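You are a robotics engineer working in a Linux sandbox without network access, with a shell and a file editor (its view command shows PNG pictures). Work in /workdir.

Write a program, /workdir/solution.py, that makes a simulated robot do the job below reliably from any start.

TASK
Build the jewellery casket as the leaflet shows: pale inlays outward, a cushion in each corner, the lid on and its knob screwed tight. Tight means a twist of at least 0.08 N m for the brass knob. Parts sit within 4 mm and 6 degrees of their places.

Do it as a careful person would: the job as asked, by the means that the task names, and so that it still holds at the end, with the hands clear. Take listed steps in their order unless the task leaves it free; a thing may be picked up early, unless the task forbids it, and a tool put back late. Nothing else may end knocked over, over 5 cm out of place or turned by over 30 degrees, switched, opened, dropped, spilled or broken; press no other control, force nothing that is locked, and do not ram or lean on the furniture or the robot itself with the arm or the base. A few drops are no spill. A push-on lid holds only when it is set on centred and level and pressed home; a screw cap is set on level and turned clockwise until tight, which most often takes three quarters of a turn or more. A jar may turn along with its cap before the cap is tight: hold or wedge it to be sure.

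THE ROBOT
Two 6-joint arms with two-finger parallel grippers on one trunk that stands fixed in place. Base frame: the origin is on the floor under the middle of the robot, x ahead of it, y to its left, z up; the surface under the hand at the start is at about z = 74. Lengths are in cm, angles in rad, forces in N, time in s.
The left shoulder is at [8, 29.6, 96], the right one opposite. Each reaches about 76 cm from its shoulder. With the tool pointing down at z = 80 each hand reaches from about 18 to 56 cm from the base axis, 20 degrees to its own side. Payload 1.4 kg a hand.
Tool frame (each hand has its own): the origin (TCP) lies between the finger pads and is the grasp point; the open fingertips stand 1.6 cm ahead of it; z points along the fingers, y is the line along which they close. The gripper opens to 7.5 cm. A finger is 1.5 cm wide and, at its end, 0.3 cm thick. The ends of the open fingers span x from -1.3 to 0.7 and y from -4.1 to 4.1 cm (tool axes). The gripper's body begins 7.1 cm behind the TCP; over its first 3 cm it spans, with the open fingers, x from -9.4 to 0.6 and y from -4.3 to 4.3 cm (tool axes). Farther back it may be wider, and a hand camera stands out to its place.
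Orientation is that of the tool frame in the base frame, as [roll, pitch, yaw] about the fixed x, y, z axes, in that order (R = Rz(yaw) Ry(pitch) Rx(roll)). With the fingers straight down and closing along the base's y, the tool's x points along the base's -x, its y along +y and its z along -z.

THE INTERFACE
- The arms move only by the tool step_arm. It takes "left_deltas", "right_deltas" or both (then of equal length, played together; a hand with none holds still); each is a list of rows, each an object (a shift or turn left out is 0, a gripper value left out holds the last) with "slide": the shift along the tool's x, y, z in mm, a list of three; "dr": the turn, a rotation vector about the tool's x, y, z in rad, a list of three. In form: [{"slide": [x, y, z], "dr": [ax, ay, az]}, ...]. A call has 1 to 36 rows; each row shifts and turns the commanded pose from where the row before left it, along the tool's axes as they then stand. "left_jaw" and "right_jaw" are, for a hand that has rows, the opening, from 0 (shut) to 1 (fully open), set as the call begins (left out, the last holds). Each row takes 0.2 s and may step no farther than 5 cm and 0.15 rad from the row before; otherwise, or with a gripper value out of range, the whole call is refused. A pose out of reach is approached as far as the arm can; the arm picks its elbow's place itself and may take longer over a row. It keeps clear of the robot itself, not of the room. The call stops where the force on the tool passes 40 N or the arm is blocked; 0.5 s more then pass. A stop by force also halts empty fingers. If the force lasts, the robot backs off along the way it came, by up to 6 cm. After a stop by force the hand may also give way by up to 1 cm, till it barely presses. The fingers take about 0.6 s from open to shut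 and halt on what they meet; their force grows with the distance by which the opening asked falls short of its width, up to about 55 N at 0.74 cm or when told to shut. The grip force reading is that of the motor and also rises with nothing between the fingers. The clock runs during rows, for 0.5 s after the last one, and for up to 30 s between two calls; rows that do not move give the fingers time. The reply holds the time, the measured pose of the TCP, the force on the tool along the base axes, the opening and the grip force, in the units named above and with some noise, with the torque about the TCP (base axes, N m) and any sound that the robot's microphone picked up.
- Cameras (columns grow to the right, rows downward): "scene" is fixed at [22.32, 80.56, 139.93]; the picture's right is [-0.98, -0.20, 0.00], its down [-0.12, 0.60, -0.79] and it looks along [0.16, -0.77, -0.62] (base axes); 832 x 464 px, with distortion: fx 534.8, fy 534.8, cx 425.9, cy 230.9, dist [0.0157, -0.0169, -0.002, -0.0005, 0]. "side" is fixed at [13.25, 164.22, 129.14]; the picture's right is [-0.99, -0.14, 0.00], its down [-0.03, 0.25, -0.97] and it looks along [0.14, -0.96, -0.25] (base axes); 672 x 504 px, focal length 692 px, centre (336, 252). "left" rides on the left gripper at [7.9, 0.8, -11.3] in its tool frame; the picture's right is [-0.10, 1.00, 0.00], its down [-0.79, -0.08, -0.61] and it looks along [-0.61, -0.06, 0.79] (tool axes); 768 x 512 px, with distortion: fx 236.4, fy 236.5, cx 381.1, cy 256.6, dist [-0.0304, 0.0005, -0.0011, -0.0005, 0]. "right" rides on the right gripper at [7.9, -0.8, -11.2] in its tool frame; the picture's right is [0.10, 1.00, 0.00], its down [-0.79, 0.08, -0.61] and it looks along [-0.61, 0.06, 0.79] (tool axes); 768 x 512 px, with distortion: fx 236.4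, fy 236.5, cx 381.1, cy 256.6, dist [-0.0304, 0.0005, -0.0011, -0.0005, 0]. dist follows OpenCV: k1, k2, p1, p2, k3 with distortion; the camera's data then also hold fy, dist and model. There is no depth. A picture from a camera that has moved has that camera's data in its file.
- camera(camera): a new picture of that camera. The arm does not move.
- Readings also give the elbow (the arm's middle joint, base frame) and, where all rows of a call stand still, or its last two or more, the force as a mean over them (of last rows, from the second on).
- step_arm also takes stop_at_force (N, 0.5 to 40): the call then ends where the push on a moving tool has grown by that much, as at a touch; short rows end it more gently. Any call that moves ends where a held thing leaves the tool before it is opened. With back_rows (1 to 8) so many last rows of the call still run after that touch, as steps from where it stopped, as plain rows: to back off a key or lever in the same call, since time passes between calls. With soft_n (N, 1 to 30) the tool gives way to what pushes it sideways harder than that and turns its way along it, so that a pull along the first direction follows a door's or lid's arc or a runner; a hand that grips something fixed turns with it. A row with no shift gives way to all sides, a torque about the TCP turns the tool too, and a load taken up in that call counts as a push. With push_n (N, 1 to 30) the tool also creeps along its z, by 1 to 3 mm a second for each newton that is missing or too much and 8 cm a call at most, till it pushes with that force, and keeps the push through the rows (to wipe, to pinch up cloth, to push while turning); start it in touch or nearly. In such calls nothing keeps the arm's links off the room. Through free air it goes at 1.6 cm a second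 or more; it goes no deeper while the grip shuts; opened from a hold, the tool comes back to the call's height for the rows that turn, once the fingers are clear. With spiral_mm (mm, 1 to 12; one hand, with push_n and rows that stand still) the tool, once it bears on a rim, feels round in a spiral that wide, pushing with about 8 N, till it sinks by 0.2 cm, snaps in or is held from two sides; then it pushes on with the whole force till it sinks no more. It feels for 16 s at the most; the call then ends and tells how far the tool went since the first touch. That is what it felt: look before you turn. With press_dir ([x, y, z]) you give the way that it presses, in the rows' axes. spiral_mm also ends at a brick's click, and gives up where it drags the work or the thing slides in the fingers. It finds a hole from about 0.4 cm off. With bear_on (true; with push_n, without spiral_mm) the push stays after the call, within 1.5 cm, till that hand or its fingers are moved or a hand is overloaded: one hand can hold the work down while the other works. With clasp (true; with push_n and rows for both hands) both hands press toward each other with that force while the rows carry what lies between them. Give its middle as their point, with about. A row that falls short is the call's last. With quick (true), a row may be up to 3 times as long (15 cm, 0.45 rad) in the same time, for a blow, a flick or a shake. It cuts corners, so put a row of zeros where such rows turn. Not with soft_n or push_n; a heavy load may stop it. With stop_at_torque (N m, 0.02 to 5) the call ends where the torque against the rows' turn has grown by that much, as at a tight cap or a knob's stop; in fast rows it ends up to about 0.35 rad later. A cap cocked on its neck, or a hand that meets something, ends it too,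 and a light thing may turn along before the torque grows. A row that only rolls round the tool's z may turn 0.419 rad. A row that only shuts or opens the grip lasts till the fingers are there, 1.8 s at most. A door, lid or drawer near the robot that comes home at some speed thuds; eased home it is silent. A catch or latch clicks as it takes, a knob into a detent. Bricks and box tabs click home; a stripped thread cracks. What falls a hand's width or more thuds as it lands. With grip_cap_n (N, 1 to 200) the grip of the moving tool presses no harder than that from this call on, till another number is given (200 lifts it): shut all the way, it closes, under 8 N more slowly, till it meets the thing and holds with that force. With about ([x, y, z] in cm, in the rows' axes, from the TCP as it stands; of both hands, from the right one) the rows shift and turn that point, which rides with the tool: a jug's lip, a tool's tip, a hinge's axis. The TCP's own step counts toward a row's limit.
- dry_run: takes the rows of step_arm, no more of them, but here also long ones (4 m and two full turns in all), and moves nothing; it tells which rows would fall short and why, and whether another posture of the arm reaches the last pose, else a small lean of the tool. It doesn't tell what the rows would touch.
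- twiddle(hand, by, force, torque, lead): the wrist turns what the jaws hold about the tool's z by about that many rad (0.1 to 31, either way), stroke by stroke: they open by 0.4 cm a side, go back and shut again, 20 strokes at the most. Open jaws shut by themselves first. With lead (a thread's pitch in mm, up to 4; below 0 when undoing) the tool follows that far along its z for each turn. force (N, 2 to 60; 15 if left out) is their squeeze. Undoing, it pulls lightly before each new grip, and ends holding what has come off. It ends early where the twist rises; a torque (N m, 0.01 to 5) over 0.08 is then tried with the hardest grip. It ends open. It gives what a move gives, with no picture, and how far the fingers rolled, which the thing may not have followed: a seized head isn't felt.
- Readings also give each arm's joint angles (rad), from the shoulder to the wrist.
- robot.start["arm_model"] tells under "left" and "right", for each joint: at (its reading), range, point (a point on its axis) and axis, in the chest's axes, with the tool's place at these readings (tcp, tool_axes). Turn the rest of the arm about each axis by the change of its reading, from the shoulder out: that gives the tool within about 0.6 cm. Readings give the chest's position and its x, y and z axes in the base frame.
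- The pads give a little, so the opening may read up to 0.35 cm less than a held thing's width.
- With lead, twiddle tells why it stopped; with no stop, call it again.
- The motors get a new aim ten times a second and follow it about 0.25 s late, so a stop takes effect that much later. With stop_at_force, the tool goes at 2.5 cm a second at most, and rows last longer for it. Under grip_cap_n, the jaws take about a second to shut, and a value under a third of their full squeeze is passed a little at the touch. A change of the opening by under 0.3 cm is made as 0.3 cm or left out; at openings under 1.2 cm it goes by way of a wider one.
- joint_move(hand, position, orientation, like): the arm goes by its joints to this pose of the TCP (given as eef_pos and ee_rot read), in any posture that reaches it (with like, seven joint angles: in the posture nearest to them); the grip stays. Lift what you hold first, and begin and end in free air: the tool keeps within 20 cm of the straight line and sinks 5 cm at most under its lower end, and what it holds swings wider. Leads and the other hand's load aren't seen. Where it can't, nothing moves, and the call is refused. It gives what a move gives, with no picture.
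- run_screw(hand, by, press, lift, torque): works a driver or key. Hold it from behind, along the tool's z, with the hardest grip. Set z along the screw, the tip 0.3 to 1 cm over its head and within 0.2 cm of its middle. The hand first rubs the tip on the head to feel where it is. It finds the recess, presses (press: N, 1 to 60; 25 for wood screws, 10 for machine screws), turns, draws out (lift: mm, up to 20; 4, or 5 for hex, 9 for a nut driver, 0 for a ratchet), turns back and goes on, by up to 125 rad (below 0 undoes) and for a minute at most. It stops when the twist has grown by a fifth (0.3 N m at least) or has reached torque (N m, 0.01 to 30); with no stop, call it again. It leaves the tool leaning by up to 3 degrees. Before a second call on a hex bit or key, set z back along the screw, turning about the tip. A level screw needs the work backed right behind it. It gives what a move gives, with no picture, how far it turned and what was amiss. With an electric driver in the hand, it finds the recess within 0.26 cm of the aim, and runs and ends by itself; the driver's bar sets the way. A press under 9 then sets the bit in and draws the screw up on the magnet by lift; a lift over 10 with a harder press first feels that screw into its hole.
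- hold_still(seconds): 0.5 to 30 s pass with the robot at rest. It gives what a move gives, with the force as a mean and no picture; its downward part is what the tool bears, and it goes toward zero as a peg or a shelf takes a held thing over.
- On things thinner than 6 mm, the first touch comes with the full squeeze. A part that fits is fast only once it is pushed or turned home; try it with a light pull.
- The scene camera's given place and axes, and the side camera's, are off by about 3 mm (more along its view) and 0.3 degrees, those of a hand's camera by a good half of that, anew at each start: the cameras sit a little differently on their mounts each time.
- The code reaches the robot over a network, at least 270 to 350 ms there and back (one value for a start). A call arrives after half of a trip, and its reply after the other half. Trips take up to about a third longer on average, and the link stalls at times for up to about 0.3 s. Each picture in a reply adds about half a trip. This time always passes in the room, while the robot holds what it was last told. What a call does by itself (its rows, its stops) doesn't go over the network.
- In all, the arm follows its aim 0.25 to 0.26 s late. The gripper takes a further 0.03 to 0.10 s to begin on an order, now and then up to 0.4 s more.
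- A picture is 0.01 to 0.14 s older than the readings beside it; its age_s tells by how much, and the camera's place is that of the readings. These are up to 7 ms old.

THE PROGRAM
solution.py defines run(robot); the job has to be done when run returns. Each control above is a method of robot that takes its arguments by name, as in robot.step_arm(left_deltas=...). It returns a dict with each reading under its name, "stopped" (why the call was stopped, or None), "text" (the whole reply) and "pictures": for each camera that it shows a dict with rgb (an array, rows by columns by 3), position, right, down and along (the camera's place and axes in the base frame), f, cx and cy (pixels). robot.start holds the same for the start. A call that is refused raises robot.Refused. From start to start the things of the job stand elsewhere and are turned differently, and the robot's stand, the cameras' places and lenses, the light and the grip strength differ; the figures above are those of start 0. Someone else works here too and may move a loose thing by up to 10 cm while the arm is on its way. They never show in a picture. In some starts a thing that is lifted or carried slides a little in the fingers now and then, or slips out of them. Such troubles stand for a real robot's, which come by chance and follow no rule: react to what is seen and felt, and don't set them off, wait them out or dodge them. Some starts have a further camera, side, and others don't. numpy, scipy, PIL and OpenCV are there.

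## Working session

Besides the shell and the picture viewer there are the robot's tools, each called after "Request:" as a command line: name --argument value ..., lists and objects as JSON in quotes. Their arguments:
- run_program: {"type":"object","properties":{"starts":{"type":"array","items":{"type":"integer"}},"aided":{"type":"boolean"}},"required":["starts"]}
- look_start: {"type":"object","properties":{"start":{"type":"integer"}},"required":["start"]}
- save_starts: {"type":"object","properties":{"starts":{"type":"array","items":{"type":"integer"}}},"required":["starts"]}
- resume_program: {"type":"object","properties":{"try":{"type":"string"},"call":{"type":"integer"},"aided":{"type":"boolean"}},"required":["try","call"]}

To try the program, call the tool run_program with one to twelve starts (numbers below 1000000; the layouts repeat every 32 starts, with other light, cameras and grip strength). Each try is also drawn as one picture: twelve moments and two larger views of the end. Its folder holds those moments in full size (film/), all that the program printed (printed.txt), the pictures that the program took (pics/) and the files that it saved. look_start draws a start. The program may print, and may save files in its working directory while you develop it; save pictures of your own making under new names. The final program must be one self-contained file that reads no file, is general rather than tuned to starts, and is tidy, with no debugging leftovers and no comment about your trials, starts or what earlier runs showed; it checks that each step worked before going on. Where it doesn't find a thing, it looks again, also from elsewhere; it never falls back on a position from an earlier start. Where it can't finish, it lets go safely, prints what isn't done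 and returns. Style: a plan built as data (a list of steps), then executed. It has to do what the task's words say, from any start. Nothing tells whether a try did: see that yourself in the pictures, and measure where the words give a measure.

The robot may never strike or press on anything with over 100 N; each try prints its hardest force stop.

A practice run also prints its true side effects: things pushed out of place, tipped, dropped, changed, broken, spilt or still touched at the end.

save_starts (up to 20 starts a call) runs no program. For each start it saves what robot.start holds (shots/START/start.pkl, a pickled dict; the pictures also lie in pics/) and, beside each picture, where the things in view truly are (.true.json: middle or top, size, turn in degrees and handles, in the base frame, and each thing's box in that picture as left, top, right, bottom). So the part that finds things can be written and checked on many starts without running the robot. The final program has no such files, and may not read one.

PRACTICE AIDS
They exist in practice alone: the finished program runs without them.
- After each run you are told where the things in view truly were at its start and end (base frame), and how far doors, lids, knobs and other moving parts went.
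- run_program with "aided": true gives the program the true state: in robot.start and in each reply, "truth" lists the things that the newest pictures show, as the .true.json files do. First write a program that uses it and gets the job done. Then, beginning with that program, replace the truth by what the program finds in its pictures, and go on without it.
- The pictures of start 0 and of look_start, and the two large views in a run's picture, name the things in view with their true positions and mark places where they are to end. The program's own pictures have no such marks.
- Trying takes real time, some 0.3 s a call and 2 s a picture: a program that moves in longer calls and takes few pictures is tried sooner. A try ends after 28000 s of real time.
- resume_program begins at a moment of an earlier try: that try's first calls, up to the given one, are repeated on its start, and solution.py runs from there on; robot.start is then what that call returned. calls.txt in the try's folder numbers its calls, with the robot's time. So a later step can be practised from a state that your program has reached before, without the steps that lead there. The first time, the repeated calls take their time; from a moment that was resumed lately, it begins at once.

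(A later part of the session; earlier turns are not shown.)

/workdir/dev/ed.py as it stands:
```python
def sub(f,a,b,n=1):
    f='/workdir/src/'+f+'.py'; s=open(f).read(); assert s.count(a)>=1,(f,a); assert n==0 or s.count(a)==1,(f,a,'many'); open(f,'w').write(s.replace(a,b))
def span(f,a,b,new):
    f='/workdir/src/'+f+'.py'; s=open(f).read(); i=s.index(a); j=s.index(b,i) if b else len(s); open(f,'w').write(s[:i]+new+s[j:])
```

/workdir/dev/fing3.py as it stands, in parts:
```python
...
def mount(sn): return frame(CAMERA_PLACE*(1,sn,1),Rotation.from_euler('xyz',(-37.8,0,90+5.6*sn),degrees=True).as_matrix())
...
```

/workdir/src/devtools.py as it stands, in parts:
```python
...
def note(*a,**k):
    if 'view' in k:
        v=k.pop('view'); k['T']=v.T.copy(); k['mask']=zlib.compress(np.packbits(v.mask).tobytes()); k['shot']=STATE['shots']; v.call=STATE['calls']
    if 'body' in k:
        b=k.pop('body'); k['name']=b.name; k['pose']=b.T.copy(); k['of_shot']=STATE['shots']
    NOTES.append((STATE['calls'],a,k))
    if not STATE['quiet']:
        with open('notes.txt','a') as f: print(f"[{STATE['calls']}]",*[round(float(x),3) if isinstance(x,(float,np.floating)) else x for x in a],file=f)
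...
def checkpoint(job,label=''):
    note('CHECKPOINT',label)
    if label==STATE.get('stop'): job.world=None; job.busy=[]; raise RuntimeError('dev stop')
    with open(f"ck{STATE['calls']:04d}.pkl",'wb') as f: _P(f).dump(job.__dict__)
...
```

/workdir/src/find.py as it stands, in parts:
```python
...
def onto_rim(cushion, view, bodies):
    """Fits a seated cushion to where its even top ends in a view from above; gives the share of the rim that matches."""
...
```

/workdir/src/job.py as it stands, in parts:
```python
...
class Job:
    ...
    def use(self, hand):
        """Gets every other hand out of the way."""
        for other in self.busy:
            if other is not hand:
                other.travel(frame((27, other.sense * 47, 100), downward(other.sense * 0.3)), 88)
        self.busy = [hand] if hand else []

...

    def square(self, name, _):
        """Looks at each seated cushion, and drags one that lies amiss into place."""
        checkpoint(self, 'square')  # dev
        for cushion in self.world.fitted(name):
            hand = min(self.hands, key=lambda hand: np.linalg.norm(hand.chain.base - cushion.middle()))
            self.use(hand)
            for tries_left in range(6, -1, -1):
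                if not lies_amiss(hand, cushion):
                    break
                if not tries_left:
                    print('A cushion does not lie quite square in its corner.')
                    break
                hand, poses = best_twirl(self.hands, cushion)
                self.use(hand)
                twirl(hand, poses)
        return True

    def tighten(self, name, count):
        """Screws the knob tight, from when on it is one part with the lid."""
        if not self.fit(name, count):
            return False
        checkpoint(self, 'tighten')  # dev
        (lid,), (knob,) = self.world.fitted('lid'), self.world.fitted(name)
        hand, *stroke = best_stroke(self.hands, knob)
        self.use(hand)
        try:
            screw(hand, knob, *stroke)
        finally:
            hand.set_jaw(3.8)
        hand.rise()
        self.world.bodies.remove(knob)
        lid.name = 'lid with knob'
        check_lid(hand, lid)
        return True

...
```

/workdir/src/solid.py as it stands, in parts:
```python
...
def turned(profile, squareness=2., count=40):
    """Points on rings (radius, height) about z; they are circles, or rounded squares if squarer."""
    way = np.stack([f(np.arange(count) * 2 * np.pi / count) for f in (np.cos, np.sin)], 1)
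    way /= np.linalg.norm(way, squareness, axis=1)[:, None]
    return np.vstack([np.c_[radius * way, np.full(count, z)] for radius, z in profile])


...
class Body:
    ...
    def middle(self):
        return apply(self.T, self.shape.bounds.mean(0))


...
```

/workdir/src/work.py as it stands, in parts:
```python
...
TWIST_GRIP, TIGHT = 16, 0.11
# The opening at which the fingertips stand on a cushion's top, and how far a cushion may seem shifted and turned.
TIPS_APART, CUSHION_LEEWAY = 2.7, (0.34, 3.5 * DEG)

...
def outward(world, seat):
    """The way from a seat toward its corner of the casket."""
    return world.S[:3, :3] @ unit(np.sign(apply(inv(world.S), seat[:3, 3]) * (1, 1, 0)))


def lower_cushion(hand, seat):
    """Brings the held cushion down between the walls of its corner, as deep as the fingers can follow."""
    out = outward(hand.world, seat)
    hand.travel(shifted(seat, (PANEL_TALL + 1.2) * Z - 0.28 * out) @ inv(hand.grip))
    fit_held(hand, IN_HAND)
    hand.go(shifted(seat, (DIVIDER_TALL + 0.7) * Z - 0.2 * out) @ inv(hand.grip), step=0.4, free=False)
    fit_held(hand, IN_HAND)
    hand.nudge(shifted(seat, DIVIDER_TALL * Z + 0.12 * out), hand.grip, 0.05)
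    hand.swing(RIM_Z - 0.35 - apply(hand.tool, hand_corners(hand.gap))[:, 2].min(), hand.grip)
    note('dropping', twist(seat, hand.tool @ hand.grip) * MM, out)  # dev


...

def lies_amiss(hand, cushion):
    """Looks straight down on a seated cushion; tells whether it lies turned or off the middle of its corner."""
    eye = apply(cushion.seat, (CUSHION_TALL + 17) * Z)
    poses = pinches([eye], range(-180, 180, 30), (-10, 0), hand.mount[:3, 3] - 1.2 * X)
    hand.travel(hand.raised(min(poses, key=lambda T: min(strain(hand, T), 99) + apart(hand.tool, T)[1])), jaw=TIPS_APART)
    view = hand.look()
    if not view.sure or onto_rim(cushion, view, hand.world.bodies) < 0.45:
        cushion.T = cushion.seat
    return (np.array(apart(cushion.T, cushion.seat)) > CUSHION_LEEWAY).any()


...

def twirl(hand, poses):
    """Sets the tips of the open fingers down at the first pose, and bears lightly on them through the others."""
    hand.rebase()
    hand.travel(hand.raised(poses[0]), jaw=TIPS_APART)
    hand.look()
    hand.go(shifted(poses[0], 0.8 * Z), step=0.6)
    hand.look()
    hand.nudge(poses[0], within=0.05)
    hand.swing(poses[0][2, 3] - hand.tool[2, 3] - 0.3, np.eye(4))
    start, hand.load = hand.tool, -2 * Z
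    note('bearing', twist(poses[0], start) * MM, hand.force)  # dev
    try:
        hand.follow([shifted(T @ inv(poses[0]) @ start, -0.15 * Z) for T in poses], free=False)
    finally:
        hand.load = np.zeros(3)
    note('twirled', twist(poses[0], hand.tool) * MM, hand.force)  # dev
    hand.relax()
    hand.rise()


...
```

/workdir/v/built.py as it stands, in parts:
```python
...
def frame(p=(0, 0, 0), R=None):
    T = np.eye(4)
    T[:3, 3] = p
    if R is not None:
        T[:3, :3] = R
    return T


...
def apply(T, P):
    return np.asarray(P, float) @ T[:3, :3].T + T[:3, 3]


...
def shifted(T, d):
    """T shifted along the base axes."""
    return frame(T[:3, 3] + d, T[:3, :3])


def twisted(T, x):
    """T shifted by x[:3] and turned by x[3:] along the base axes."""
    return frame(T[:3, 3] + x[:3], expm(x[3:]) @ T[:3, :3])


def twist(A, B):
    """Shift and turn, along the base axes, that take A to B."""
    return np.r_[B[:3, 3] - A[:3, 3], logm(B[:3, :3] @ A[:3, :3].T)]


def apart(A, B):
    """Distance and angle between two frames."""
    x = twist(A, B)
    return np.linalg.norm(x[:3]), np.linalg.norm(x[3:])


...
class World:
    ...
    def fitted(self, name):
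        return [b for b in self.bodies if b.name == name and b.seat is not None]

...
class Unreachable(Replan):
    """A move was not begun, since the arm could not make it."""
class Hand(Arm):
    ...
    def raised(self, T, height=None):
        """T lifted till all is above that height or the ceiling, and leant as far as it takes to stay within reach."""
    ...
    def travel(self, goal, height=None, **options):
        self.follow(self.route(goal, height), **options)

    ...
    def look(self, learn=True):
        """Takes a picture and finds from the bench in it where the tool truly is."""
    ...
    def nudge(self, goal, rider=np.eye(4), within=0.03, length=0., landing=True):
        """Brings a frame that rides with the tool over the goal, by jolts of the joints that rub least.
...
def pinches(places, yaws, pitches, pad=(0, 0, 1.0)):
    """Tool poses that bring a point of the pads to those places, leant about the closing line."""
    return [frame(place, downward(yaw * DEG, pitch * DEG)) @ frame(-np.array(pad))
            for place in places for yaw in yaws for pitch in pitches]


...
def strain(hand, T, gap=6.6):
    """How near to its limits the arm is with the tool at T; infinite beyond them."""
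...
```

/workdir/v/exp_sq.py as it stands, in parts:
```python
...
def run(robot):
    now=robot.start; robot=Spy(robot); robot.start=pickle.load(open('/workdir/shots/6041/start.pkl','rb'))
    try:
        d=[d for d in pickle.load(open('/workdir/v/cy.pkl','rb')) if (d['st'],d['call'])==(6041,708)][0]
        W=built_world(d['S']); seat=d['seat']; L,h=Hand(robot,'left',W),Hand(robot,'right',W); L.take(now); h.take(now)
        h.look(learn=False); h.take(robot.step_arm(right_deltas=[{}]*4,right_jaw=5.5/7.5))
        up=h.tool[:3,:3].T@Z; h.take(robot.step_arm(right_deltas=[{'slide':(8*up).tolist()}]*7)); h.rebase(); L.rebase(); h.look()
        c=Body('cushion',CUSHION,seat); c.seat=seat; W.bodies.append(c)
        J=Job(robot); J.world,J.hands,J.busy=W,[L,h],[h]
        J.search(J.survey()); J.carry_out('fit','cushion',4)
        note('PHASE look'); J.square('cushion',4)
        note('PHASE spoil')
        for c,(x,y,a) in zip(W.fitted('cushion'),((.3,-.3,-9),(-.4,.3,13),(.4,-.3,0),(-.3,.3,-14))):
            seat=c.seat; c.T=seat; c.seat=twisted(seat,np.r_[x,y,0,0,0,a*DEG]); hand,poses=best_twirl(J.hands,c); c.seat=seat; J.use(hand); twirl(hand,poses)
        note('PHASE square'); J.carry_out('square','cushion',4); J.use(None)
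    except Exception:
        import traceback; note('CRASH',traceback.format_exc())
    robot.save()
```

```bash
cd /workdir && cat dev/ed.py && cat > dev/e_tmp.py <<'E'
from ed import *
sub('work', """# The opening at which the fingertips stand on a cushion's top, and how far a cushion may seem shifted and turned.
TIPS_APART, CUSHION_LEEWAY = 2.7, (0.34, 3.5 * DEG)""",
"""# The opening at which the fingertips stand on a cushion's top, and how far a cushion may seem turned.
TIPS_APART, CUSHION_LEEWAY = 2.7, 4.5 * DEG""")
sub('work', "hand.nudge(shifted(seat, DIVIDER_TALL * Z + 0.12 * out), hand.grip, 0.05)",
"hand.nudge(shifted(seat, (0.03, 0, DIVIDER_TALL) + (0.035, 0.12, 0) * out), hand.grip, 0.05)")
span('work', 'def lies_amiss', 'def twirl(', '''def lies_askew(hand, cushion):
    """Looks straight down on a seated cushion, and tells whether it lies turned in its corner."""
    eye = apply(cushion.seat, (CUSHION_TALL + 17) * Z)
    poses = pinches([eye], range(-180, 180, 30), (-10, 0), hand.mount[:3, 3] - 1.2 * X)
    pose = min(poses, key=lambda T: min(strain(hand, T), 99) + apart(hand.tool, T)[1])
    hand.travel(hand.raised(pose), jaw=TIPS_APART)
    view = hand.look()
    if not view.sure or onto_rim(cushion, view, hand.world.bodies) < 0.45:
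        cushion.T = cushion.seat
    return apart(cushion.T, cushion.seat)[1] > CUSHION_LEEWAY


def best_twirl(hands, cushion):
    """The hand and the poses by which open fingertips best turn a cushion, which follows about half way, square."""
    world, options, out = hands[0].world, [], outward(hands[0].world, cushion.seat)
    top, turn = apply(cushion.T, CUSHION_TALL * Z), np.clip(1.6 * twist(cushion.T, cushion.seat)[5], -0.45, 0.45)
    cloud = world.cloud(top, [cushion], 20)
    for T, inset in product(pinches([np.zeros(3)], range(-180, 180, 15), range(0, 31, 5), (0.1, 0, 1.6)), (0.3, 0.6)):
        poses = [frame(top - inset * out, rz(share * turn)) @ T for share in np.linspace(0, 1, 7)]
        room = min(world.room(pose, TIPS_APART, TIPS_APART, cloud)[0] for pose in poses[::6])
        options += [(max(strain(hand, shifted(pose, z * Z)) for pose in poses[::6] for z in (0, 2))
                     + 60 * (1 + T[2, 2]) + (0.35 / room) ** 2 + 8 * inset, hand, poses) for hand in hands if room > 0.08]
    cost, hand, poses = min(options, key=lambda option: option[0], default=(np.inf, None, None))
    if np.isinf(cost):
        raise Unreachable('no hand can turn the cushion')
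    note('twirl', cost, hand.side, turn / DEG, (poses[0][:3, 3] - top) * 10, Rotation.from_matrix(poses[0][:3, :3] @ DOWN).as_euler('xyz') / DEG)  # dev
    return hand, poses


''')
span('job', '    def square(self', '    def tighten(', '''    def square(self, name, _):
        """Looks at each seated cushion, and turns one that lies askew till it is square with its corner."""
        checkpoint(self, 'square')  # dev
        for cushion in self.world.fitted(name):
            hand, askew = min(self.hands, key=lambda hand: np.linalg.norm(hand.chain.base - cushion.middle())), False
            self.use(hand)
            with suppress(Unreachable):
                for tries_left in range(4, -1, -1):
                    askew = lies_askew(hand, cushion)
                    if not askew or not tries_left:
                        break
                    hand, poses = best_twirl(self.hands, cushion)
                    self.use(hand)
                    twirl(hand, poses)
            if askew:
                print('A cushion does not lie quite square in its corner.')
        return True

''')
E
cd dev && python e_tmp.py && cd .. && sed -n 345,395p src/work.py && cat v/stub.py && cat build.py && cat src/devtools.py
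```

```text
def sub(f,a,b,n=1):
    f='/workdir/src/'+f+'.py'; s=open(f).read(); assert s.count(a)>=1,(f,a); assert n==0 or s.count(a)==1,(f,a,'many'); open(f,'w').write(s.replace(a,b))
def span(f,a,b,new):
    f='/workdir/src/'+f+'.py'; s=open(f).read(); i=s.index(a); j=s.index(b,i) if b else len(s); open(f,'w').write(s[:i]+new+s[j:])


def lies_askew(hand, cushion):
    """Looks straight down on a seated cushion, and tells whether it lies turned in its corner."""
    eye = apply(cushion.seat, (CUSHION_TALL + 17) * Z)
    poses = pinches([eye], range(-180, 180, 30), (-10, 0), hand.mount[:3, 3] - 1.2 * X)
    pose = min(poses, key=lambda T: min(strain(hand, T), 99) + apart(hand.tool, T)[1])
    hand.travel(hand.raised(pose), jaw=TIPS_APART)
    view = hand.look()
    if not view.sure or onto_rim(cushion, view, hand.world.bodies) < 0.45:
        cushion.T = cushion.seat
    return apart(cushion.T, cushion.seat)[1] > CUSHION_LEEWAY


def best_twirl(hands, cushion):
    """The hand and the poses by which open fingertips best turn a cushion, which follows about half way, square."""
    world, options, out = hands[0].world, [], outward(hands[0].world, cushion.seat)
    top, turn = apply(cushion.T, CUSHION_TALL * Z), np.clip(1.6 * twist(cushion.T, cushion.seat)[5], -0.45, 0.45)
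    cloud = world.cloud(top, [cushion], 20)
    for T, inset in product(pinches([np.zeros(3)], range(-180, 180, 15), range(0, 31, 5), (0.1, 0, 1.6)), (0.3, 0.6)):
        poses = [frame(top - inset * out, rz(share * turn)) @ T for share in np.linspace(0, 1, 7)]
        room = min(world.room(pose, TIPS_APART, TIPS_APART, cloud)[0] for pose in poses[::6])
        options += [(max(strain(hand, shifted(pose, z * Z)) for pose in poses[::6] for z in (0, 2))
                     + 60 * (1 + T[2, 2]) + (0.35 / room) ** 2 + 8 * inset, hand, poses) for hand in hands if room > 0.08]
    cost, hand, poses = min(options, key=lambda option: option[0], default=(np.inf, None, None))
    if np.isinf(cost):
        raise Unreachable('no hand can turn the cushion')
    note('twirl', cost, hand.side, turn / DEG, (poses[0][:3, 3] - top) * 10, Rotation.from_matrix(poses[0][:3, :3] @ DOWN).as_euler('xyz') / DEG)  # dev
    return hand, poses


def twirl(hand, poses):
    """Sets the tips of the open fingers down at the first pose, and bears lightly on them through the others."""
    hand.rebase()
    hand.travel(hand.raised(poses[0]), jaw=TIPS_APART)
    hand.look()
    hand.go(shifted(poses[0], 0.8 * Z), step=0.6)
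    hand.look()
    hand.nudge(poses[0], within=0.05)
    hand.swing(poses[0][2, 3] - hand.tool[2, 3] - 0.3, np.eye(4))
    start, hand.load = hand.tool, -2 * Z
    note('bearing', twist(poses[0], start) * MM, hand.force)  # dev
    try:
        hand.follow([shifted(T @ inv(poses[0]) @ start, -0.15 * Z) for T in poses], free=False)
    finally:
        hand.load = np.zeros(3)
    note('twirled', twist(poses[0], hand.tool) * MM, hand.force)  # dev
    hand.relax()
    hand.rise()


import sys; sys.path.insert(0,'/workdir/src'); from job import *
"""Joins src/*.py into one self-contained file: build.py [out]"""
import re,sys
ORDER='geom solid kit see find arm room hand plan work job'.split()
HEAD='''"""Builds the jewellery casket as its leaflet shows, with two soft arms and their cameras.

A model of the kit is fitted to the pictures: that finds the parts, and tells where each hand truly is.
PLAN, near the end of this file, lists the steps; Job carries them out and checks each one.
"""
'''
imports,body=set(),[]
for m in ORDER:
    lines=[]
    for l in open(f'/workdir/src/{m}.py').read().split('\n'):
        if l.rstrip().endswith('# dev'): continue
        if re.match(r'(from \S+ )?import ',l):
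            if not re.match(r'from (%s|devtools) '%'|'.join(ORDER),l): imports.add(l)
            continue
        lines.append(l)
    body.append('\n'.join(lines).strip('\n'))
std=sorted(l for l in imports if not re.search('numpy|scipy|cv2',l)); third=sorted(imports-set(std),key=lambda l:(l.startswith('from'),l))
text=HEAD+'\n'.join(std)+'\n\n'+'\n'.join(third)+'\n\n'+'\n\n\n'.join(body)+'\n'
open(sys.argv[1] if len(sys.argv)>1 else '/workdir/solution.py','w').write(text)
compile(text,'solution','exec'); print(len(text.split('\n')),'lines')
"""Development only: logging. Lines that end in '# dev' are stripped by build.py."""
import numpy as np, pickle, time, zlib
np.set_printoptions(precision=2,suppress=True,linewidth=200)
MM=np.array([10,10,10,57.3,57.3,57.3])
NOTES=[]; STATE=dict(calls=0,shots=0,quiet=False)
def note(*a,**k):
    if 'view' in k:
        v=k.pop('view'); k['T']=v.T.copy(); k['mask']=zlib.compress(np.packbits(v.mask).tobytes()); k['shot']=STATE['shots']; v.call=STATE['calls']
    if 'body' in k:
        b=k.pop('body'); k['name']=b.name; k['pose']=b.T.copy(); k['of_shot']=STATE['shots']
    NOTES.append((STATE['calls'],a,k))
    if not STATE['quiet']:
        with open('notes.txt','a') as f: print(f"[{STATE['calls']}]",*[round(float(x),3) if isinstance(x,(float,np.floating)) else x for x in a],file=f)
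class Spy:
    def __init__(s,robot): s._r=robot; s.start=robot.start; s.Refused=robot.Refused; s.log=[]
    def __getattr__(s,n):
        if n.startswith('__'): raise AttributeError(n)
        f=getattr(s._r,n)
        def g(**k):
            STATE['calls']+=1; STATE['shots']+=n=='camera'; r=f(**k); s.log.append((n,k,{a:b for a,b in r.items() if a!='pictures'}))
            t=[l for l in r['text'].split('\n') if not l.startswith(('stops so far','time_s','left_','right_','chest','left joints','right joints'))]
            if n not in('camera','dry_run') and t or 'short' in r['text']: note('TEXT',t)
            return r
        return g
    def save(s): pickle.dump(dict(log=s.log,start=s.start,notes=NOTES),open('log.pkl','wb'))
class _P(pickle.Pickler):
    def persistent_id(s,o):
        if isinstance(o,Spy): return 'robot'
        if type(o).__name__=='Shape':
            import kit; return [n for n,v in vars(kit).items() if v is o][0]
        if type(o).__name__=='View': return 'view'
def checkpoint(job,label=''):
    note('CHECKPOINT',label)
    if label==STATE.get('stop'): job.world=None; job.busy=[]; raise RuntimeError('dev stop')
    with open(f"ck{STATE['calls']:04d}.pkl",'wb') as f: _P(f).dump(job.__dict__)
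def restore(job,robot):
    import kit,json
    if robot.start['time_s']<1: return False
    conf=json.load(open('/workdir/resume.json')); path=conf['file']; STATE['stop']=conf.get('stop')
    class U(pickle.Unpickler):
        def persistent_load(s,n): return robot if n=='robot' else None if n=='view' else getattr(kit,n)
    job.__dict__.update(U(open(path,'rb')).load()); STATE['calls']=int(path[-8:-4])
    for b in job.world.bodies: b.__dict__.setdefault('stops',[])
    for h in job.hands: h.__dict__.setdefault('drift',1)
    return True
```

```bash
cd /workdir && python - <<'E'
s=open('v/exp_sq.py').read()
s=s.replace("((.3,-.3,-9),(-.4,.3,13),(.4,-.3,0),(-.3,.3,-14))","((0,0,14),(0,0,-14),(0,0,-14),(0,0,14))")
s=s.replace("seat=c.seat; c.T=seat; c.seat=twisted(seat,np.r_[x,y,0,0,0,a*DEG]); hand,poses=best_twirl(J.hands,c); c.seat=seat; J.use(hand); twirl(hand,poses)",
"seat=c.seat; c.seat=twisted(c.T,np.r_[x,y,0,0,0,a*DEG]); hand,poses=best_twirl(J.hands,c); c.seat=seat; J.use(hand); twirl(hand,poses)")
open('v/exp_sq.py','w').write(s)
E
cp v/exp_sq.py solution.py; python build.py v/solution_next.py; python dev/lint2.py v/solution_next.py
```

```text
2636 lines
unused globals []
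unread attrs []
method not called by name review
method not called by name secure
method not called by name clear
method not called by name draw
method not called by name push_back
method not called by name square
method not called by name tighten
```

Request:
resume_program --try "041_start6041" --call 722

```text
start 6041: the program ran to its end; ended at 1791 s after 340 calls; force stops 0; side effects: none; picture: runs/049_start6041/film.png
truly, at the start (base frame, cm): corner post middle [44.7, 37.2, 78.2], turned -179.0 degrees; corner post middle [50.8, -14.7, 78.2], turned 39.0 degrees; corner post middle [68.6, -7.5, 78.2], turned 75.0 degrees; corner post middle [38.7, 14.6, 77.1], turned 19.0 degrees; long side panel middle [68.4, 29.5, 77.6], turned -90.0 degrees; long side panel middle [64.1, 29.5, 77.6], turned -90.0 degrees; short end panel middle [59.8, 29.5, 77.6], turned -90.0 degrees; short end panel middle [55.5, 29.5, 77.6], turned -90.0 degrees; long divider middle [51.2, 29.5, 76.8], turned -90.0 degrees; cross divider middle [46.9, 29.5, 76.8], turned -90.0 degrees; cross divider middle [42.6, 29.5, 76.8], turned -90.0 degrees; red velvet cushion middle [37.3, -8.5, 75.9], turned 102.0 degrees; red velvet cushion middle [52.1, -24.5, 76.5], turned -94.0 degrees; red velvet cushion middle [38.1, 2.9, 76.1], turned 108.0 degrees; red velvet cushion middle [50.9, -31.1, 76.5], turned -43.0 degrees; casket lid middle [63.7, -20.0, 77.5], turned -90.0 degrees
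truly, at the end (base frame, cm): corner post middle [39.7, 18.5, 78.6], turned 90.0 degrees; corner post middle [51.0, 2.5, 78.6], turned -90.0 degrees; corner post middle [39.8, 2.5, 78.6], turned 179.0 degrees; corner post middle [51.0, 18.5, 78.6], turned 0.0 degrees; long side panel middle [51.0, 10.6, 79.2], turned 90.0 degrees; long side panel middle [39.7, 10.6, 79.2], turned -90.0 degrees; short end panel middle [45.4, 2.5, 79.2], turned 0.0 degrees; short end panel middle [45.3, 18.6, 79.2], turned -180.0 degrees; long divider middle [45.4, 10.6, 78.4], turned -90.0 degrees; cross divider middle [45.4, 8.0, 78.4], turned 0.0 degrees; cross divider middle [45.4, 13.2, 78.4], turned 0.0 degrees; red velvet cushion middle [42.3, 15.6, 78.1], turned -2.0 degrees; red velvet cushion middle [43.0, 5.4, 78.1], turned -3.0 degrees; red velvet cushion middle [48.3, 16.0, 78.1], turned 92.0 degrees; red velvet cushion middle [48.4, 5.5, 78.1], turned -92.0 degrees; casket lid middle [49.2, -14.5, 77.5], turned -90.0 degrees
```

```bash
cd /workdir; grep -E "PHASE|rim|twirl|bearing|dropping|nudged|pressed|TROUBLE|CRASH" runs/049_start6041/notes.txt | cut -c1-190
```

```text
[46] nudged 2.8 0.5 hover -1.762
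[64] nudged 4.5 2.2 0.7 1.0 0.6 hover 4.852
[65] dropping [-0.04  0.62 34.    0.61 -0.05  0.02] [0.7  0.71 0.  ]
[74] pressed cushion 0.9 -0.173 [0.46 0.08] [ 1.8 -1.2  7.9] pitch 10.0
[87] nudged 0.5 hover 0.14
[103] nudged 0.8 1.4 0.4 hover 6.612
[104] dropping [-0.71 -1.34 32.88 -0.66  0.93 -0.31] [-0.7  -0.71  0.  ]
[113] pressed cushion 0.9 -0.399 [-1.49 -0.63] [ 1.  -0.4  6.3] pitch 20.0
[126] nudged 0.2 hover 0.687
[144] nudged 1.7 1.2 1.7 1.6 0.4 hover 5.579
[145] dropping [-1.28  1.44 30.34  0.98  1.09  0.12] [-0.71  0.7   0.  ]
[154] pressed cushion 0.9 0.039 [-1.58  0.22] [ 0.3 -1.5  7.9] pitch 0.0
[156] PHASE look
[159] rim 96 0.66 2.06 [ 2.99  0.73  0.    0.    0.   -7.08]
[159] twirl 14.127 left 11.331 [-4.26  7.41 15.71] [  0. -15. -90.]
[171] nudged 3.2 2.5 2.0 1.2 0.9 0.8 0.4 hover 6.903
[172] bearing [ 0.5  -0.43  0.76  0.28  0.53  0.09] [-6.2  3.4  3.6]
[173] twirled [ 0.71 -0.47  1.35  0.09  0.17 11.34] [ 8.3 -4.3  1.5]
[179] rim 96 0.68 2.058 [ 3.42  1.63  0.    0.    0.   -1.88]
[182] rim 96 0.608 2.049 [-3.4  -0.52  0.    0.    0.   -0.96]
[185] rim 96 0.691 2.07 [-2.51 -0.49  0.    0.    0.   -0.78]
[188] rim 96 0.701 2.107 [1.71 1.42 0.   0.   0.   0.47]
[188] PHASE spoil
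[188] twirl 13.449 left 22.4 [-5.43  8.61 15.38] [  0. -20. -75.]
[196] nudged 2.9 0.5 hover 8.293
[197] bearing [-0.12 -0.48  1.59 -0.5   0.8  -0.08] [-4.1  1.   4. ]
[198] twirled [ 1.85 -4.83  1.68 -1.32  0.03 21.68] [ 9.3 -4.3  0.8]
[201] twirl 11.377 left -22.4 [ 1.74 -2.01 16.03] [  0.  -5. -15.]
[210] nudged 2.7 1.0 0.6 0.2 hover 7.796
[211] bearing [-0.14  0.09 -0.19  0.23  0.43 -0.13] [-5.1  1.9  3.4]
[212] twirled [ -0.67  -0.89   0.26   0.23   0.26 -22.01] [ 8.4 -3.   1.2]
[215] twirl 6.314 left -22.4 [ 2.61  2.99 16.  ] [ 0.  0. 60.]
[226] nudged 2.9 0.8 0.7 0.8 0.6 hover 7.191
[227] bearing [-0.88 -0.04 -0.48 -0.02  0.95 -0.22] [-2.9  1.4  4.2]
[228] twirled [  4.05   1.69  -0.87   0.79   0.23 -21.84] [-8.4  6.   2.7]
[231] twirl 8.329 left 22.4 [-4.03 -3.91 16.03] [   0.   -5. -120.]
[238] nudged 5.3 0.2 hover 6.985
[239] bearing [ 0.1  -0.05  0.76  0.04  0.14 -0.09] [-2.   1.   2.4]
[240] twirled [ 1.93  1.1  -0.4   0.06 -0.44 22.22] [-7.8  3.1  2.2]
[243] PHASE square
[246] rim 96 0.639 2.057 [ 3.49  1.99  0.    0.    0.   -1.44]
[249] rim 96 0.505 2.07 [-2.71 -0.68  0.    0.    0.   -9.36]
[249] twirl 6.936 left 14.977 [ 1.74 -2.01 16.03] [  0.  -5. -15.]
[257] nudged 3.2 0.2 hover 8.369
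[258] bearing [ 0.19  0.19  0.22  0.3   0.4  -0.29] [-1.8  0.4  4.2]
[259] twirled [-0.18  0.81  0.14  0.29  0.3  14.19] [ 6.8 -3.8  0.5]
[265] rim 96 0.608 2.051 [-2.55 -0.35  0.    0.    0.   -1.93]
[268] rim 96 0.742 2.046 [  2.     1.81   0.     0.     0.   -11.78]
[268] twirl 8.154 left 18.85 [ 0.85  0.86 15.93] [  0. -10.  45.]
[279] nudged 3.6 0.9 0.9 1.6 1.0 0.5 hover 7.6
[280] bearing [-0.54 -0.44  0.25 -0.42  0.77  0.08] [-3.   2.3  3.2]
[281] twirled [ 0.62 -0.39  0.45 -0.71  0.56 18.29] [ 6.9 -6.2  1. ]
[287] rim 96 0.722 2.045 [ 2.94  1.78  0.    0.    0.   -2.12]
[290] rim 96 0.67 2.075 [1.95 2.54 0.   0.   0.   4.96]
[290] twirl 6.763 left -7.941 [-4.23 -5.26 16.  ] [  0.   0. -90.]
[298] nudged 3.5 1.1 0.4 hover 9.244
[299] bearing [-0.33  0.32 -0.29  0.2   0.52  0.05] [-1.7  0.4  2.3]
[300] twirled [-0.32  1.14 -0.68  0.1   0.23 -7.45] [10.2 -3.6  0.3]
[306] rim 96 0.753 2.059 [2.11 1.75 0.   0.   0.   5.1 ]
[306] twirl 6.894 left -8.16 [-4.23 -5.26 16.  ] [  0.   0. -90.]
[315] nudged 3.5 0.8 0.7 0.4 hover 5.665
[316] bearing [-2.67  1.34 -0.9   0.34  0.91  0.08] [-3.4  0.5  2.6]
[317] twirled [-2.06  2.2  -1.29  0.6   0.6  -7.51] [ 8.2 -3.3  1.5]
[323] rim 94 0.684 2.07 [2.85 2.15 0.   0.   0.   4.54]
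[323] twirl 8.29 left -7.266 [-4.23 -5.26 16.  ] [  0.   0. -90.]
[330] nudged 3.5 0.5 hover 7.446
[331] bearing [ 0.09  0.42 -0.55  0.63  0.45 -0.06] [-2.8  1.4  3.3]
[332] twirled [ 0.68  0.7  -0.66  0.86  0.14 -6.96] [10.1 -4.2  1. ]
[338] rim 96 0.629 2.075 [3.12 2.12 0.   0.   0.   1.78]
```

```bash
cd /workdir && sed -n 1,76p src/kit.py; sed -n 40,75p src/plan.py; ls start0 start0/pics
```

```text
from solid import *

# ---------------------------------------------------------------- the kit
# The bench frame has its origin on the floor under the middle of the casket's base.

TABLE_Z, MAT_Z, FLOOR_Z, RIM_Z = 74.0, 75.1, 76.7, 81.7
TABLE_EDGE, MAT_X, MAT_Y = -24.7, (-20.5, 11.5), 37.0
HOLE_X, HOLE_Y, SLOT_Y = 5.6, 8.0, 2.6
POST_HALF, POST_TALL, TENON_TALL = 0.89, 6.25, 1.25
PANEL_HALF, PANEL_TALL, DIVIDER_HALF, DIVIDER_TALL = 0.35, 5.0, 0.2, 3.4
STRIP_X, STRIP_Z, STRIP_HOLES = -15.5, 76.4, (-7.5, -2.0, 3.5, 9.0)
RACK_X, RACK_PITCH, RACK_Y, RACK_Z = 8.4, 4.3, 24.5, 76.08
LID_REST, LID_PLUG, LID_TOP, STUD_TOP = (3.7, -25.0, 76.5), 0.62, 1.28, 2.0
LID_Z, CUSHION_TALL = RIM_Z - LID_PLUG, 2.8
CORNERS = ((1, 1), (-1, 1), (-1, -1), (1, -1))


def panel_shape(half_length, grooves):
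    """Lies along y with its inlay facing -x and its origin in the middle of its lower edge."""
    voids = [box((0.06, 1), (y - 0.255, y + 0.255), 9) for y in grooves]
    return Shape(cut(box(PANEL_HALF, half_length, (0, PANEL_TALL), WALNUT), *voids)
                 + [box((-PANEL_HALF, -0.3), half_length - 1.58, (1.76, 3.27), MAPLE)])


def divider_shape(half_length, slots, slot_z):
    voids = [box(1, (y - 0.255, y + 0.255), slot_z) for y in slots]
    return Shape(cut(box(DIVIDER_HALF, half_length, (0, DIVIDER_TALL), MAPLE), *voids))


# A post has its origin at the tip of its tenon and its grooves in the faces toward -x and -y.
POST = Shape(cut(box(POST_HALF, POST_HALF, (TENON_TALL, POST_TALL), WALNUT),
                 box((-2, -0.5), 0.4, 9), box(0.4, (-2, -0.5), 9))
             + [box(0.43, 0.43, (0, TENON_TALL), WALNUT)], 0.3)
LONG_PANEL = panel_shape(7.44, (-SLOT_Y, SLOT_Y))
SHORT_PANEL = panel_shape(5.04, (0,))
LONG_DIVIDER = divider_shape(7.88, (-SLOT_Y, SLOT_Y), (1.67, 9))
CROSS_DIVIDER = divider_shape(5.48, (0,), (-9, 1.73))
RACKED = (LONG_PANEL, LONG_PANEL, SHORT_PANEL, SHORT_PANEL, LONG_DIVIDER, CROSS_DIVIDER, CROSS_DIVIDER)
LID = Shape([box(4.6, 7.0, (0, LID_PLUG), WALNUT), box(6.76, 9.19, (LID_PLUG, LID_TOP), WALNUT),
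             box(4.21, 6.6, (LID_TOP - 0.05, LID_TOP), MAPLE)])
CUSHION = Shape([box(*half, (0, CUSHION_TALL), VELVET) for half in ((2.1, 1.1), (1.1, 2.1), (1.75, 1.75))],
                skins=[turned([(2.05, 0), (2.17, 0.3), (2.17, 2.55), (2.0, 2.85)], 3.3)])
KNOB = Shape([box(*half, (1.3, 2.5), BRASS) for half in ((1.15, 0.55), (0.55, 1.15), (0.9, 0.9))]
             + [box(0.55, 0.55, (0, 1.3), BRASS)],
             skins=[turned([(1.22, 1.32), (1.22, 2.24), (0.85, 2.6), (0.36, 2.85)]), turned([(0.7, 0), (0.7, 1.32)])])
# The leaflet has its origin in the middle of its lower edge and leans back toward +x.
LEAFLET = Shape([box((0, 2), 21.2, (0, 30.5), PAPER)], 0.2)
LEAFLET_LEAN = 28 * DEG
# The shelf that the robot's arms stand on, in the base frame.
PLATFORM = Shape([box((-8, 16.5), 46, (80, 85.3), STEEL)], 0.4)


def bench_shape():
    """The mat, and what is fixed on it: base, cleats, holed strip and rack."""
    boxes = [box(MAT_X, MAT_Y, (TABLE_Z, 75.03), BEECH),
             box((MAT_X[0] + 0.74, MAT_X[1] - 0.74), MAT_Y - 0.73, (74.5, 75.15), FELT)]
    holes = [box((a * HOLE_X - 0.47, a * HOLE_X + 0.47), (b * HOLE_Y - 0.47, b * HOLE_Y + 0.47), 99)
             for a, b in CORNERS]
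    boxes += cut(box(7.19, 9.59, (MAT_Z, FLOOR_Z), WALNUT), *holes)
    boxes.append(box(5.0, 6.9, (FLOOR_Z - 0.1, FLOOR_Z), VELVET))
    for a in (-1, 1):
        boxes += [box((a * 7.27, a * 8.25), 4.99, (MAT_Z, 75.87), BEECH),
                  box(3.49, (a * 9.67, a * 10.65), (MAT_Z, 75.87), BEECH)]
    holes = [box((STRIP_X - 0.48, STRIP_X + 0.48), (y - 0.48, y + 0.48), 99) for y in STRIP_HOLES]
    boxes += cut(box((STRIP_X - 1.41, STRIP_X + 1.41), (-8.91, 10.41), (MAT_Z, STRIP_Z), BEECH), *holes)
    for k, shape in enumerate(RACKED):
        middle, half = np.array([RACK_X - k * RACK_PITCH, RACK_Y]), shape.bounds[1, :2]
        outer, inner = half + (0.54, 0.6), half + 0.05
        boxes += cut(box(*zip(middle - outer, middle + outer), (MAT_Z, RACK_Z), BEECH),
                     box(*zip(middle - inner, middle + inner), 99))
    return Shape(boxes)


BENCH = bench_shape()
# The table, in the frame in which the bench is first found.
TABLE_TOP = Shape([box((TABLE_EDGE, 150), 150, (70, TABLE_Z), TABLE)])
                pinches([(0, y, tall - depth) for y in offsets], (-90, 90), range(-30, 41, 10)), 2 * thick,
                2 * thick + 1.6, [(PANEL_TALL, host, [(0, -long), (0, long)]), *more_gates], thin=True)


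PAD = frame(1.0 * Z)
SQUARE, ROUND = range(0, 360, 90), range(0, 360, 30)
BY_THE_KNOB = pinches([1.85 * Z], ROUND, range(0, 41, 10), (0, 0, 1.1))
KINDS = {
    'post': Kind(POST, [frame((a * HOLE_X, b * HOLE_Y, FLOOR_Z - TENON_TALL), rz(k * np.pi / 2))
                        for k, (a, b) in enumerate(CORNERS)], 1,
                 pinches([(POST_TALL - 2.2) * Z], SQUARE, range(-30, 41, 5))
                 + pinches([(POST_TALL - 1.6) * Z], SQUARE, both_ways(45, 50, 55, 60, *range(65, 136, 10)), (0, 0, 1.45))
                 + pinches([(POST_TALL - 1.3) * Z], SQUARE, (-30, -15), (0.7, 0, 1.3))
                 + pinches([3.6 * Z], SQUARE, both_ways(90), (0, 0, 2.0))
                 + pinches([2.5 * Z], SQUARE, both_ways(*range(100, 131, 5)), (0, 0, 1.45)),
                 2 * POST_HALF, 3.3, [(TENON_TALL, None, [])]),
    'long panel': board(LONG_PANEL, [(HOLE_X, 0, 180), (-HOLE_X, 0, 0)], 1, (-4, 0, 4), 1.3, 'post'),
    'short panel': board(SHORT_PANEL, [(0, -HOLE_Y, 90), (0, HOLE_Y, -90)], 1, (-2, 0, 2), 1.3, 'post'),
    'long divider': board(LONG_DIVIDER, [(0, 0, 0)], 2, (-4.4, 0, 4.4), 0.9, 'short panel'),
    'cross divider': board(CROSS_DIVIDER, [(0, -SLOT_Y, 90), (0, SLOT_Y, 90)], 2, (-2.6, -1.5, 1.5, 2.6), 0.8,
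                           'long panel', (DIVIDER_TALL, 'long divider', [(0, 0)])),
    'cushion': Kind(CUSHION, [frame((a * 2.7, b * 5.22, FLOOR_Z)) for a, b in CORNERS], 4,
                    pinches([(CUSHION_TALL - 0.6) * Z], SQUARE, range(-30, 41, 10), (0, 0, 1.35))
                    + pinches([(CUSHION_TALL - 0.6) * Z], SQUARE, (-35, -20), (1.1, 0, 1.35)),
                    4.3, 6.2, [(2.9, None, [])], force=8),
    'lid': Kind(LID, [frame(LID_Z * Z)], 2,
                [H for pitch in range(0, 41, 5) for H in
                 pinches([(LID_TOP + 0.1 + 0.004 * pitch) * Z], ROUND, [pitch], (min(0.025 * pitch, 0.5), 0, 1.6))],
                0.44, 2.0, [(LID_PLUG, 'post', [(a * HOLE_X, b * HOLE_Y) for a, b in CORNERS])]),
    'knob': Kind(KNOB, [frame((LID_Z + LID_TOP) * Z)], 12,
                 BY_THE_KNOB + pinches([1.8 * Z], (0, 180), both_ways(45, 50, 55, 60, 70, 80, 90), (0, 0, 1.1)),
                 2.4, 3.8, [(STUD_TOP - LID_TOP, 'lid', [(0, 0)])], force=20),
}
KINDS['lid with knob'] = replace(KINDS['lid'], pinches=[frame(LID_TOP * Z) @ H for H in BY_THE_KNOB],
                                 width=2.4, opening=3.8, force=25)
# How a fallen post is taken that lies too far off and too much askew to be taken by its sides.
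start0:
pics

start0/pics:
000_left.json
000_left.png
000_right.json
000_right.png
000_scene.json
000_scene.png
000_side.json
000_side.png
```

View /workdir/runs/049_start6041/film.png

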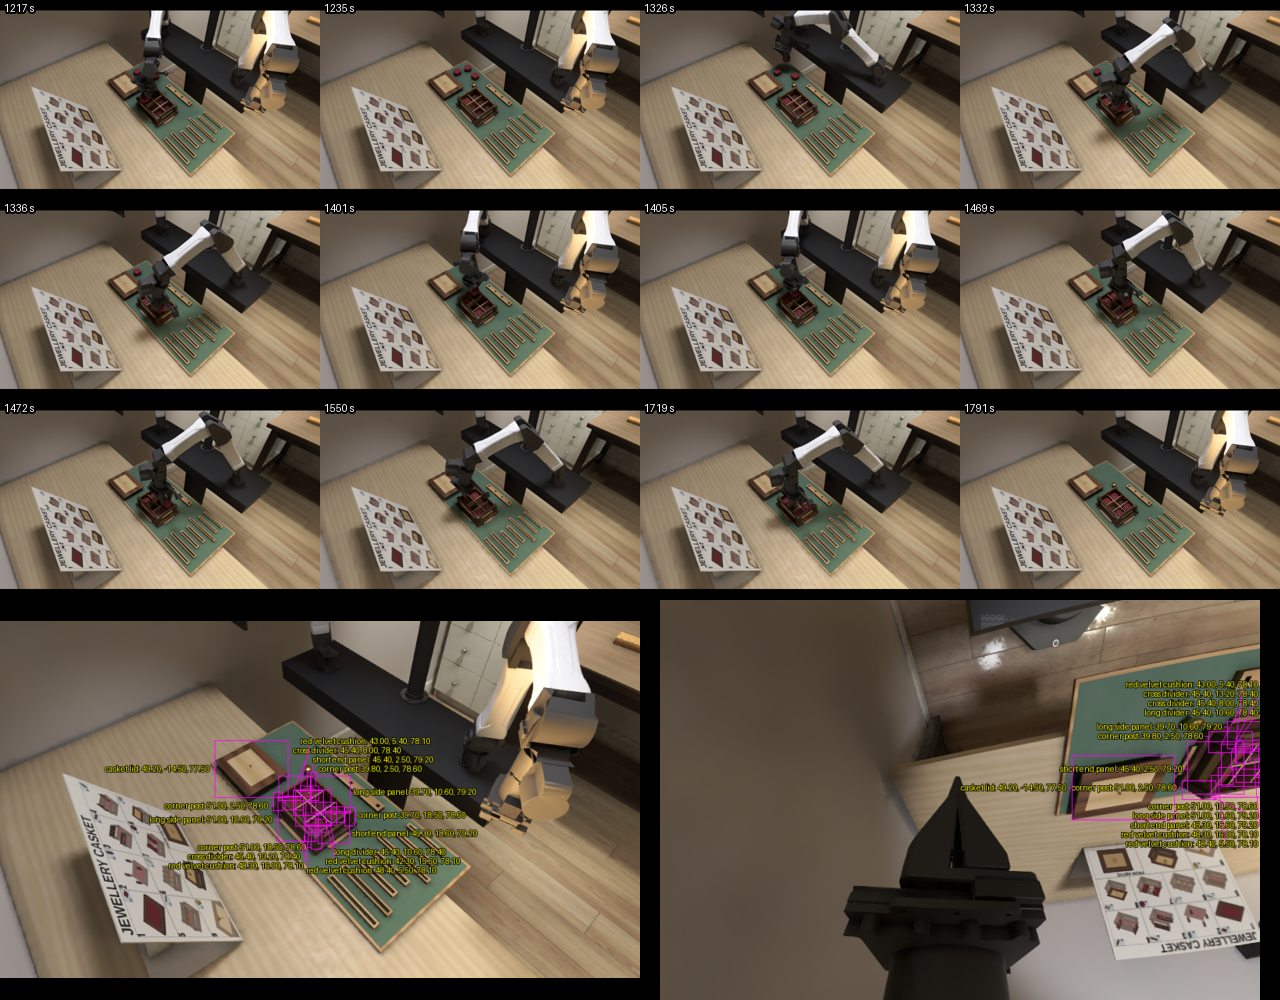

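```bash
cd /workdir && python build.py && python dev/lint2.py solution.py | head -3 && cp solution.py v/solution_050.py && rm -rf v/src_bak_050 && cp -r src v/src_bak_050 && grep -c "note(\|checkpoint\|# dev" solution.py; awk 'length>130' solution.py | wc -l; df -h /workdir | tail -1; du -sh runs
```

```text
2636 lines
unused globals []
unread attrs []
method not called by name review
0
0
/dev/vda        252G   15G   67G  19% /
14G	runs
```

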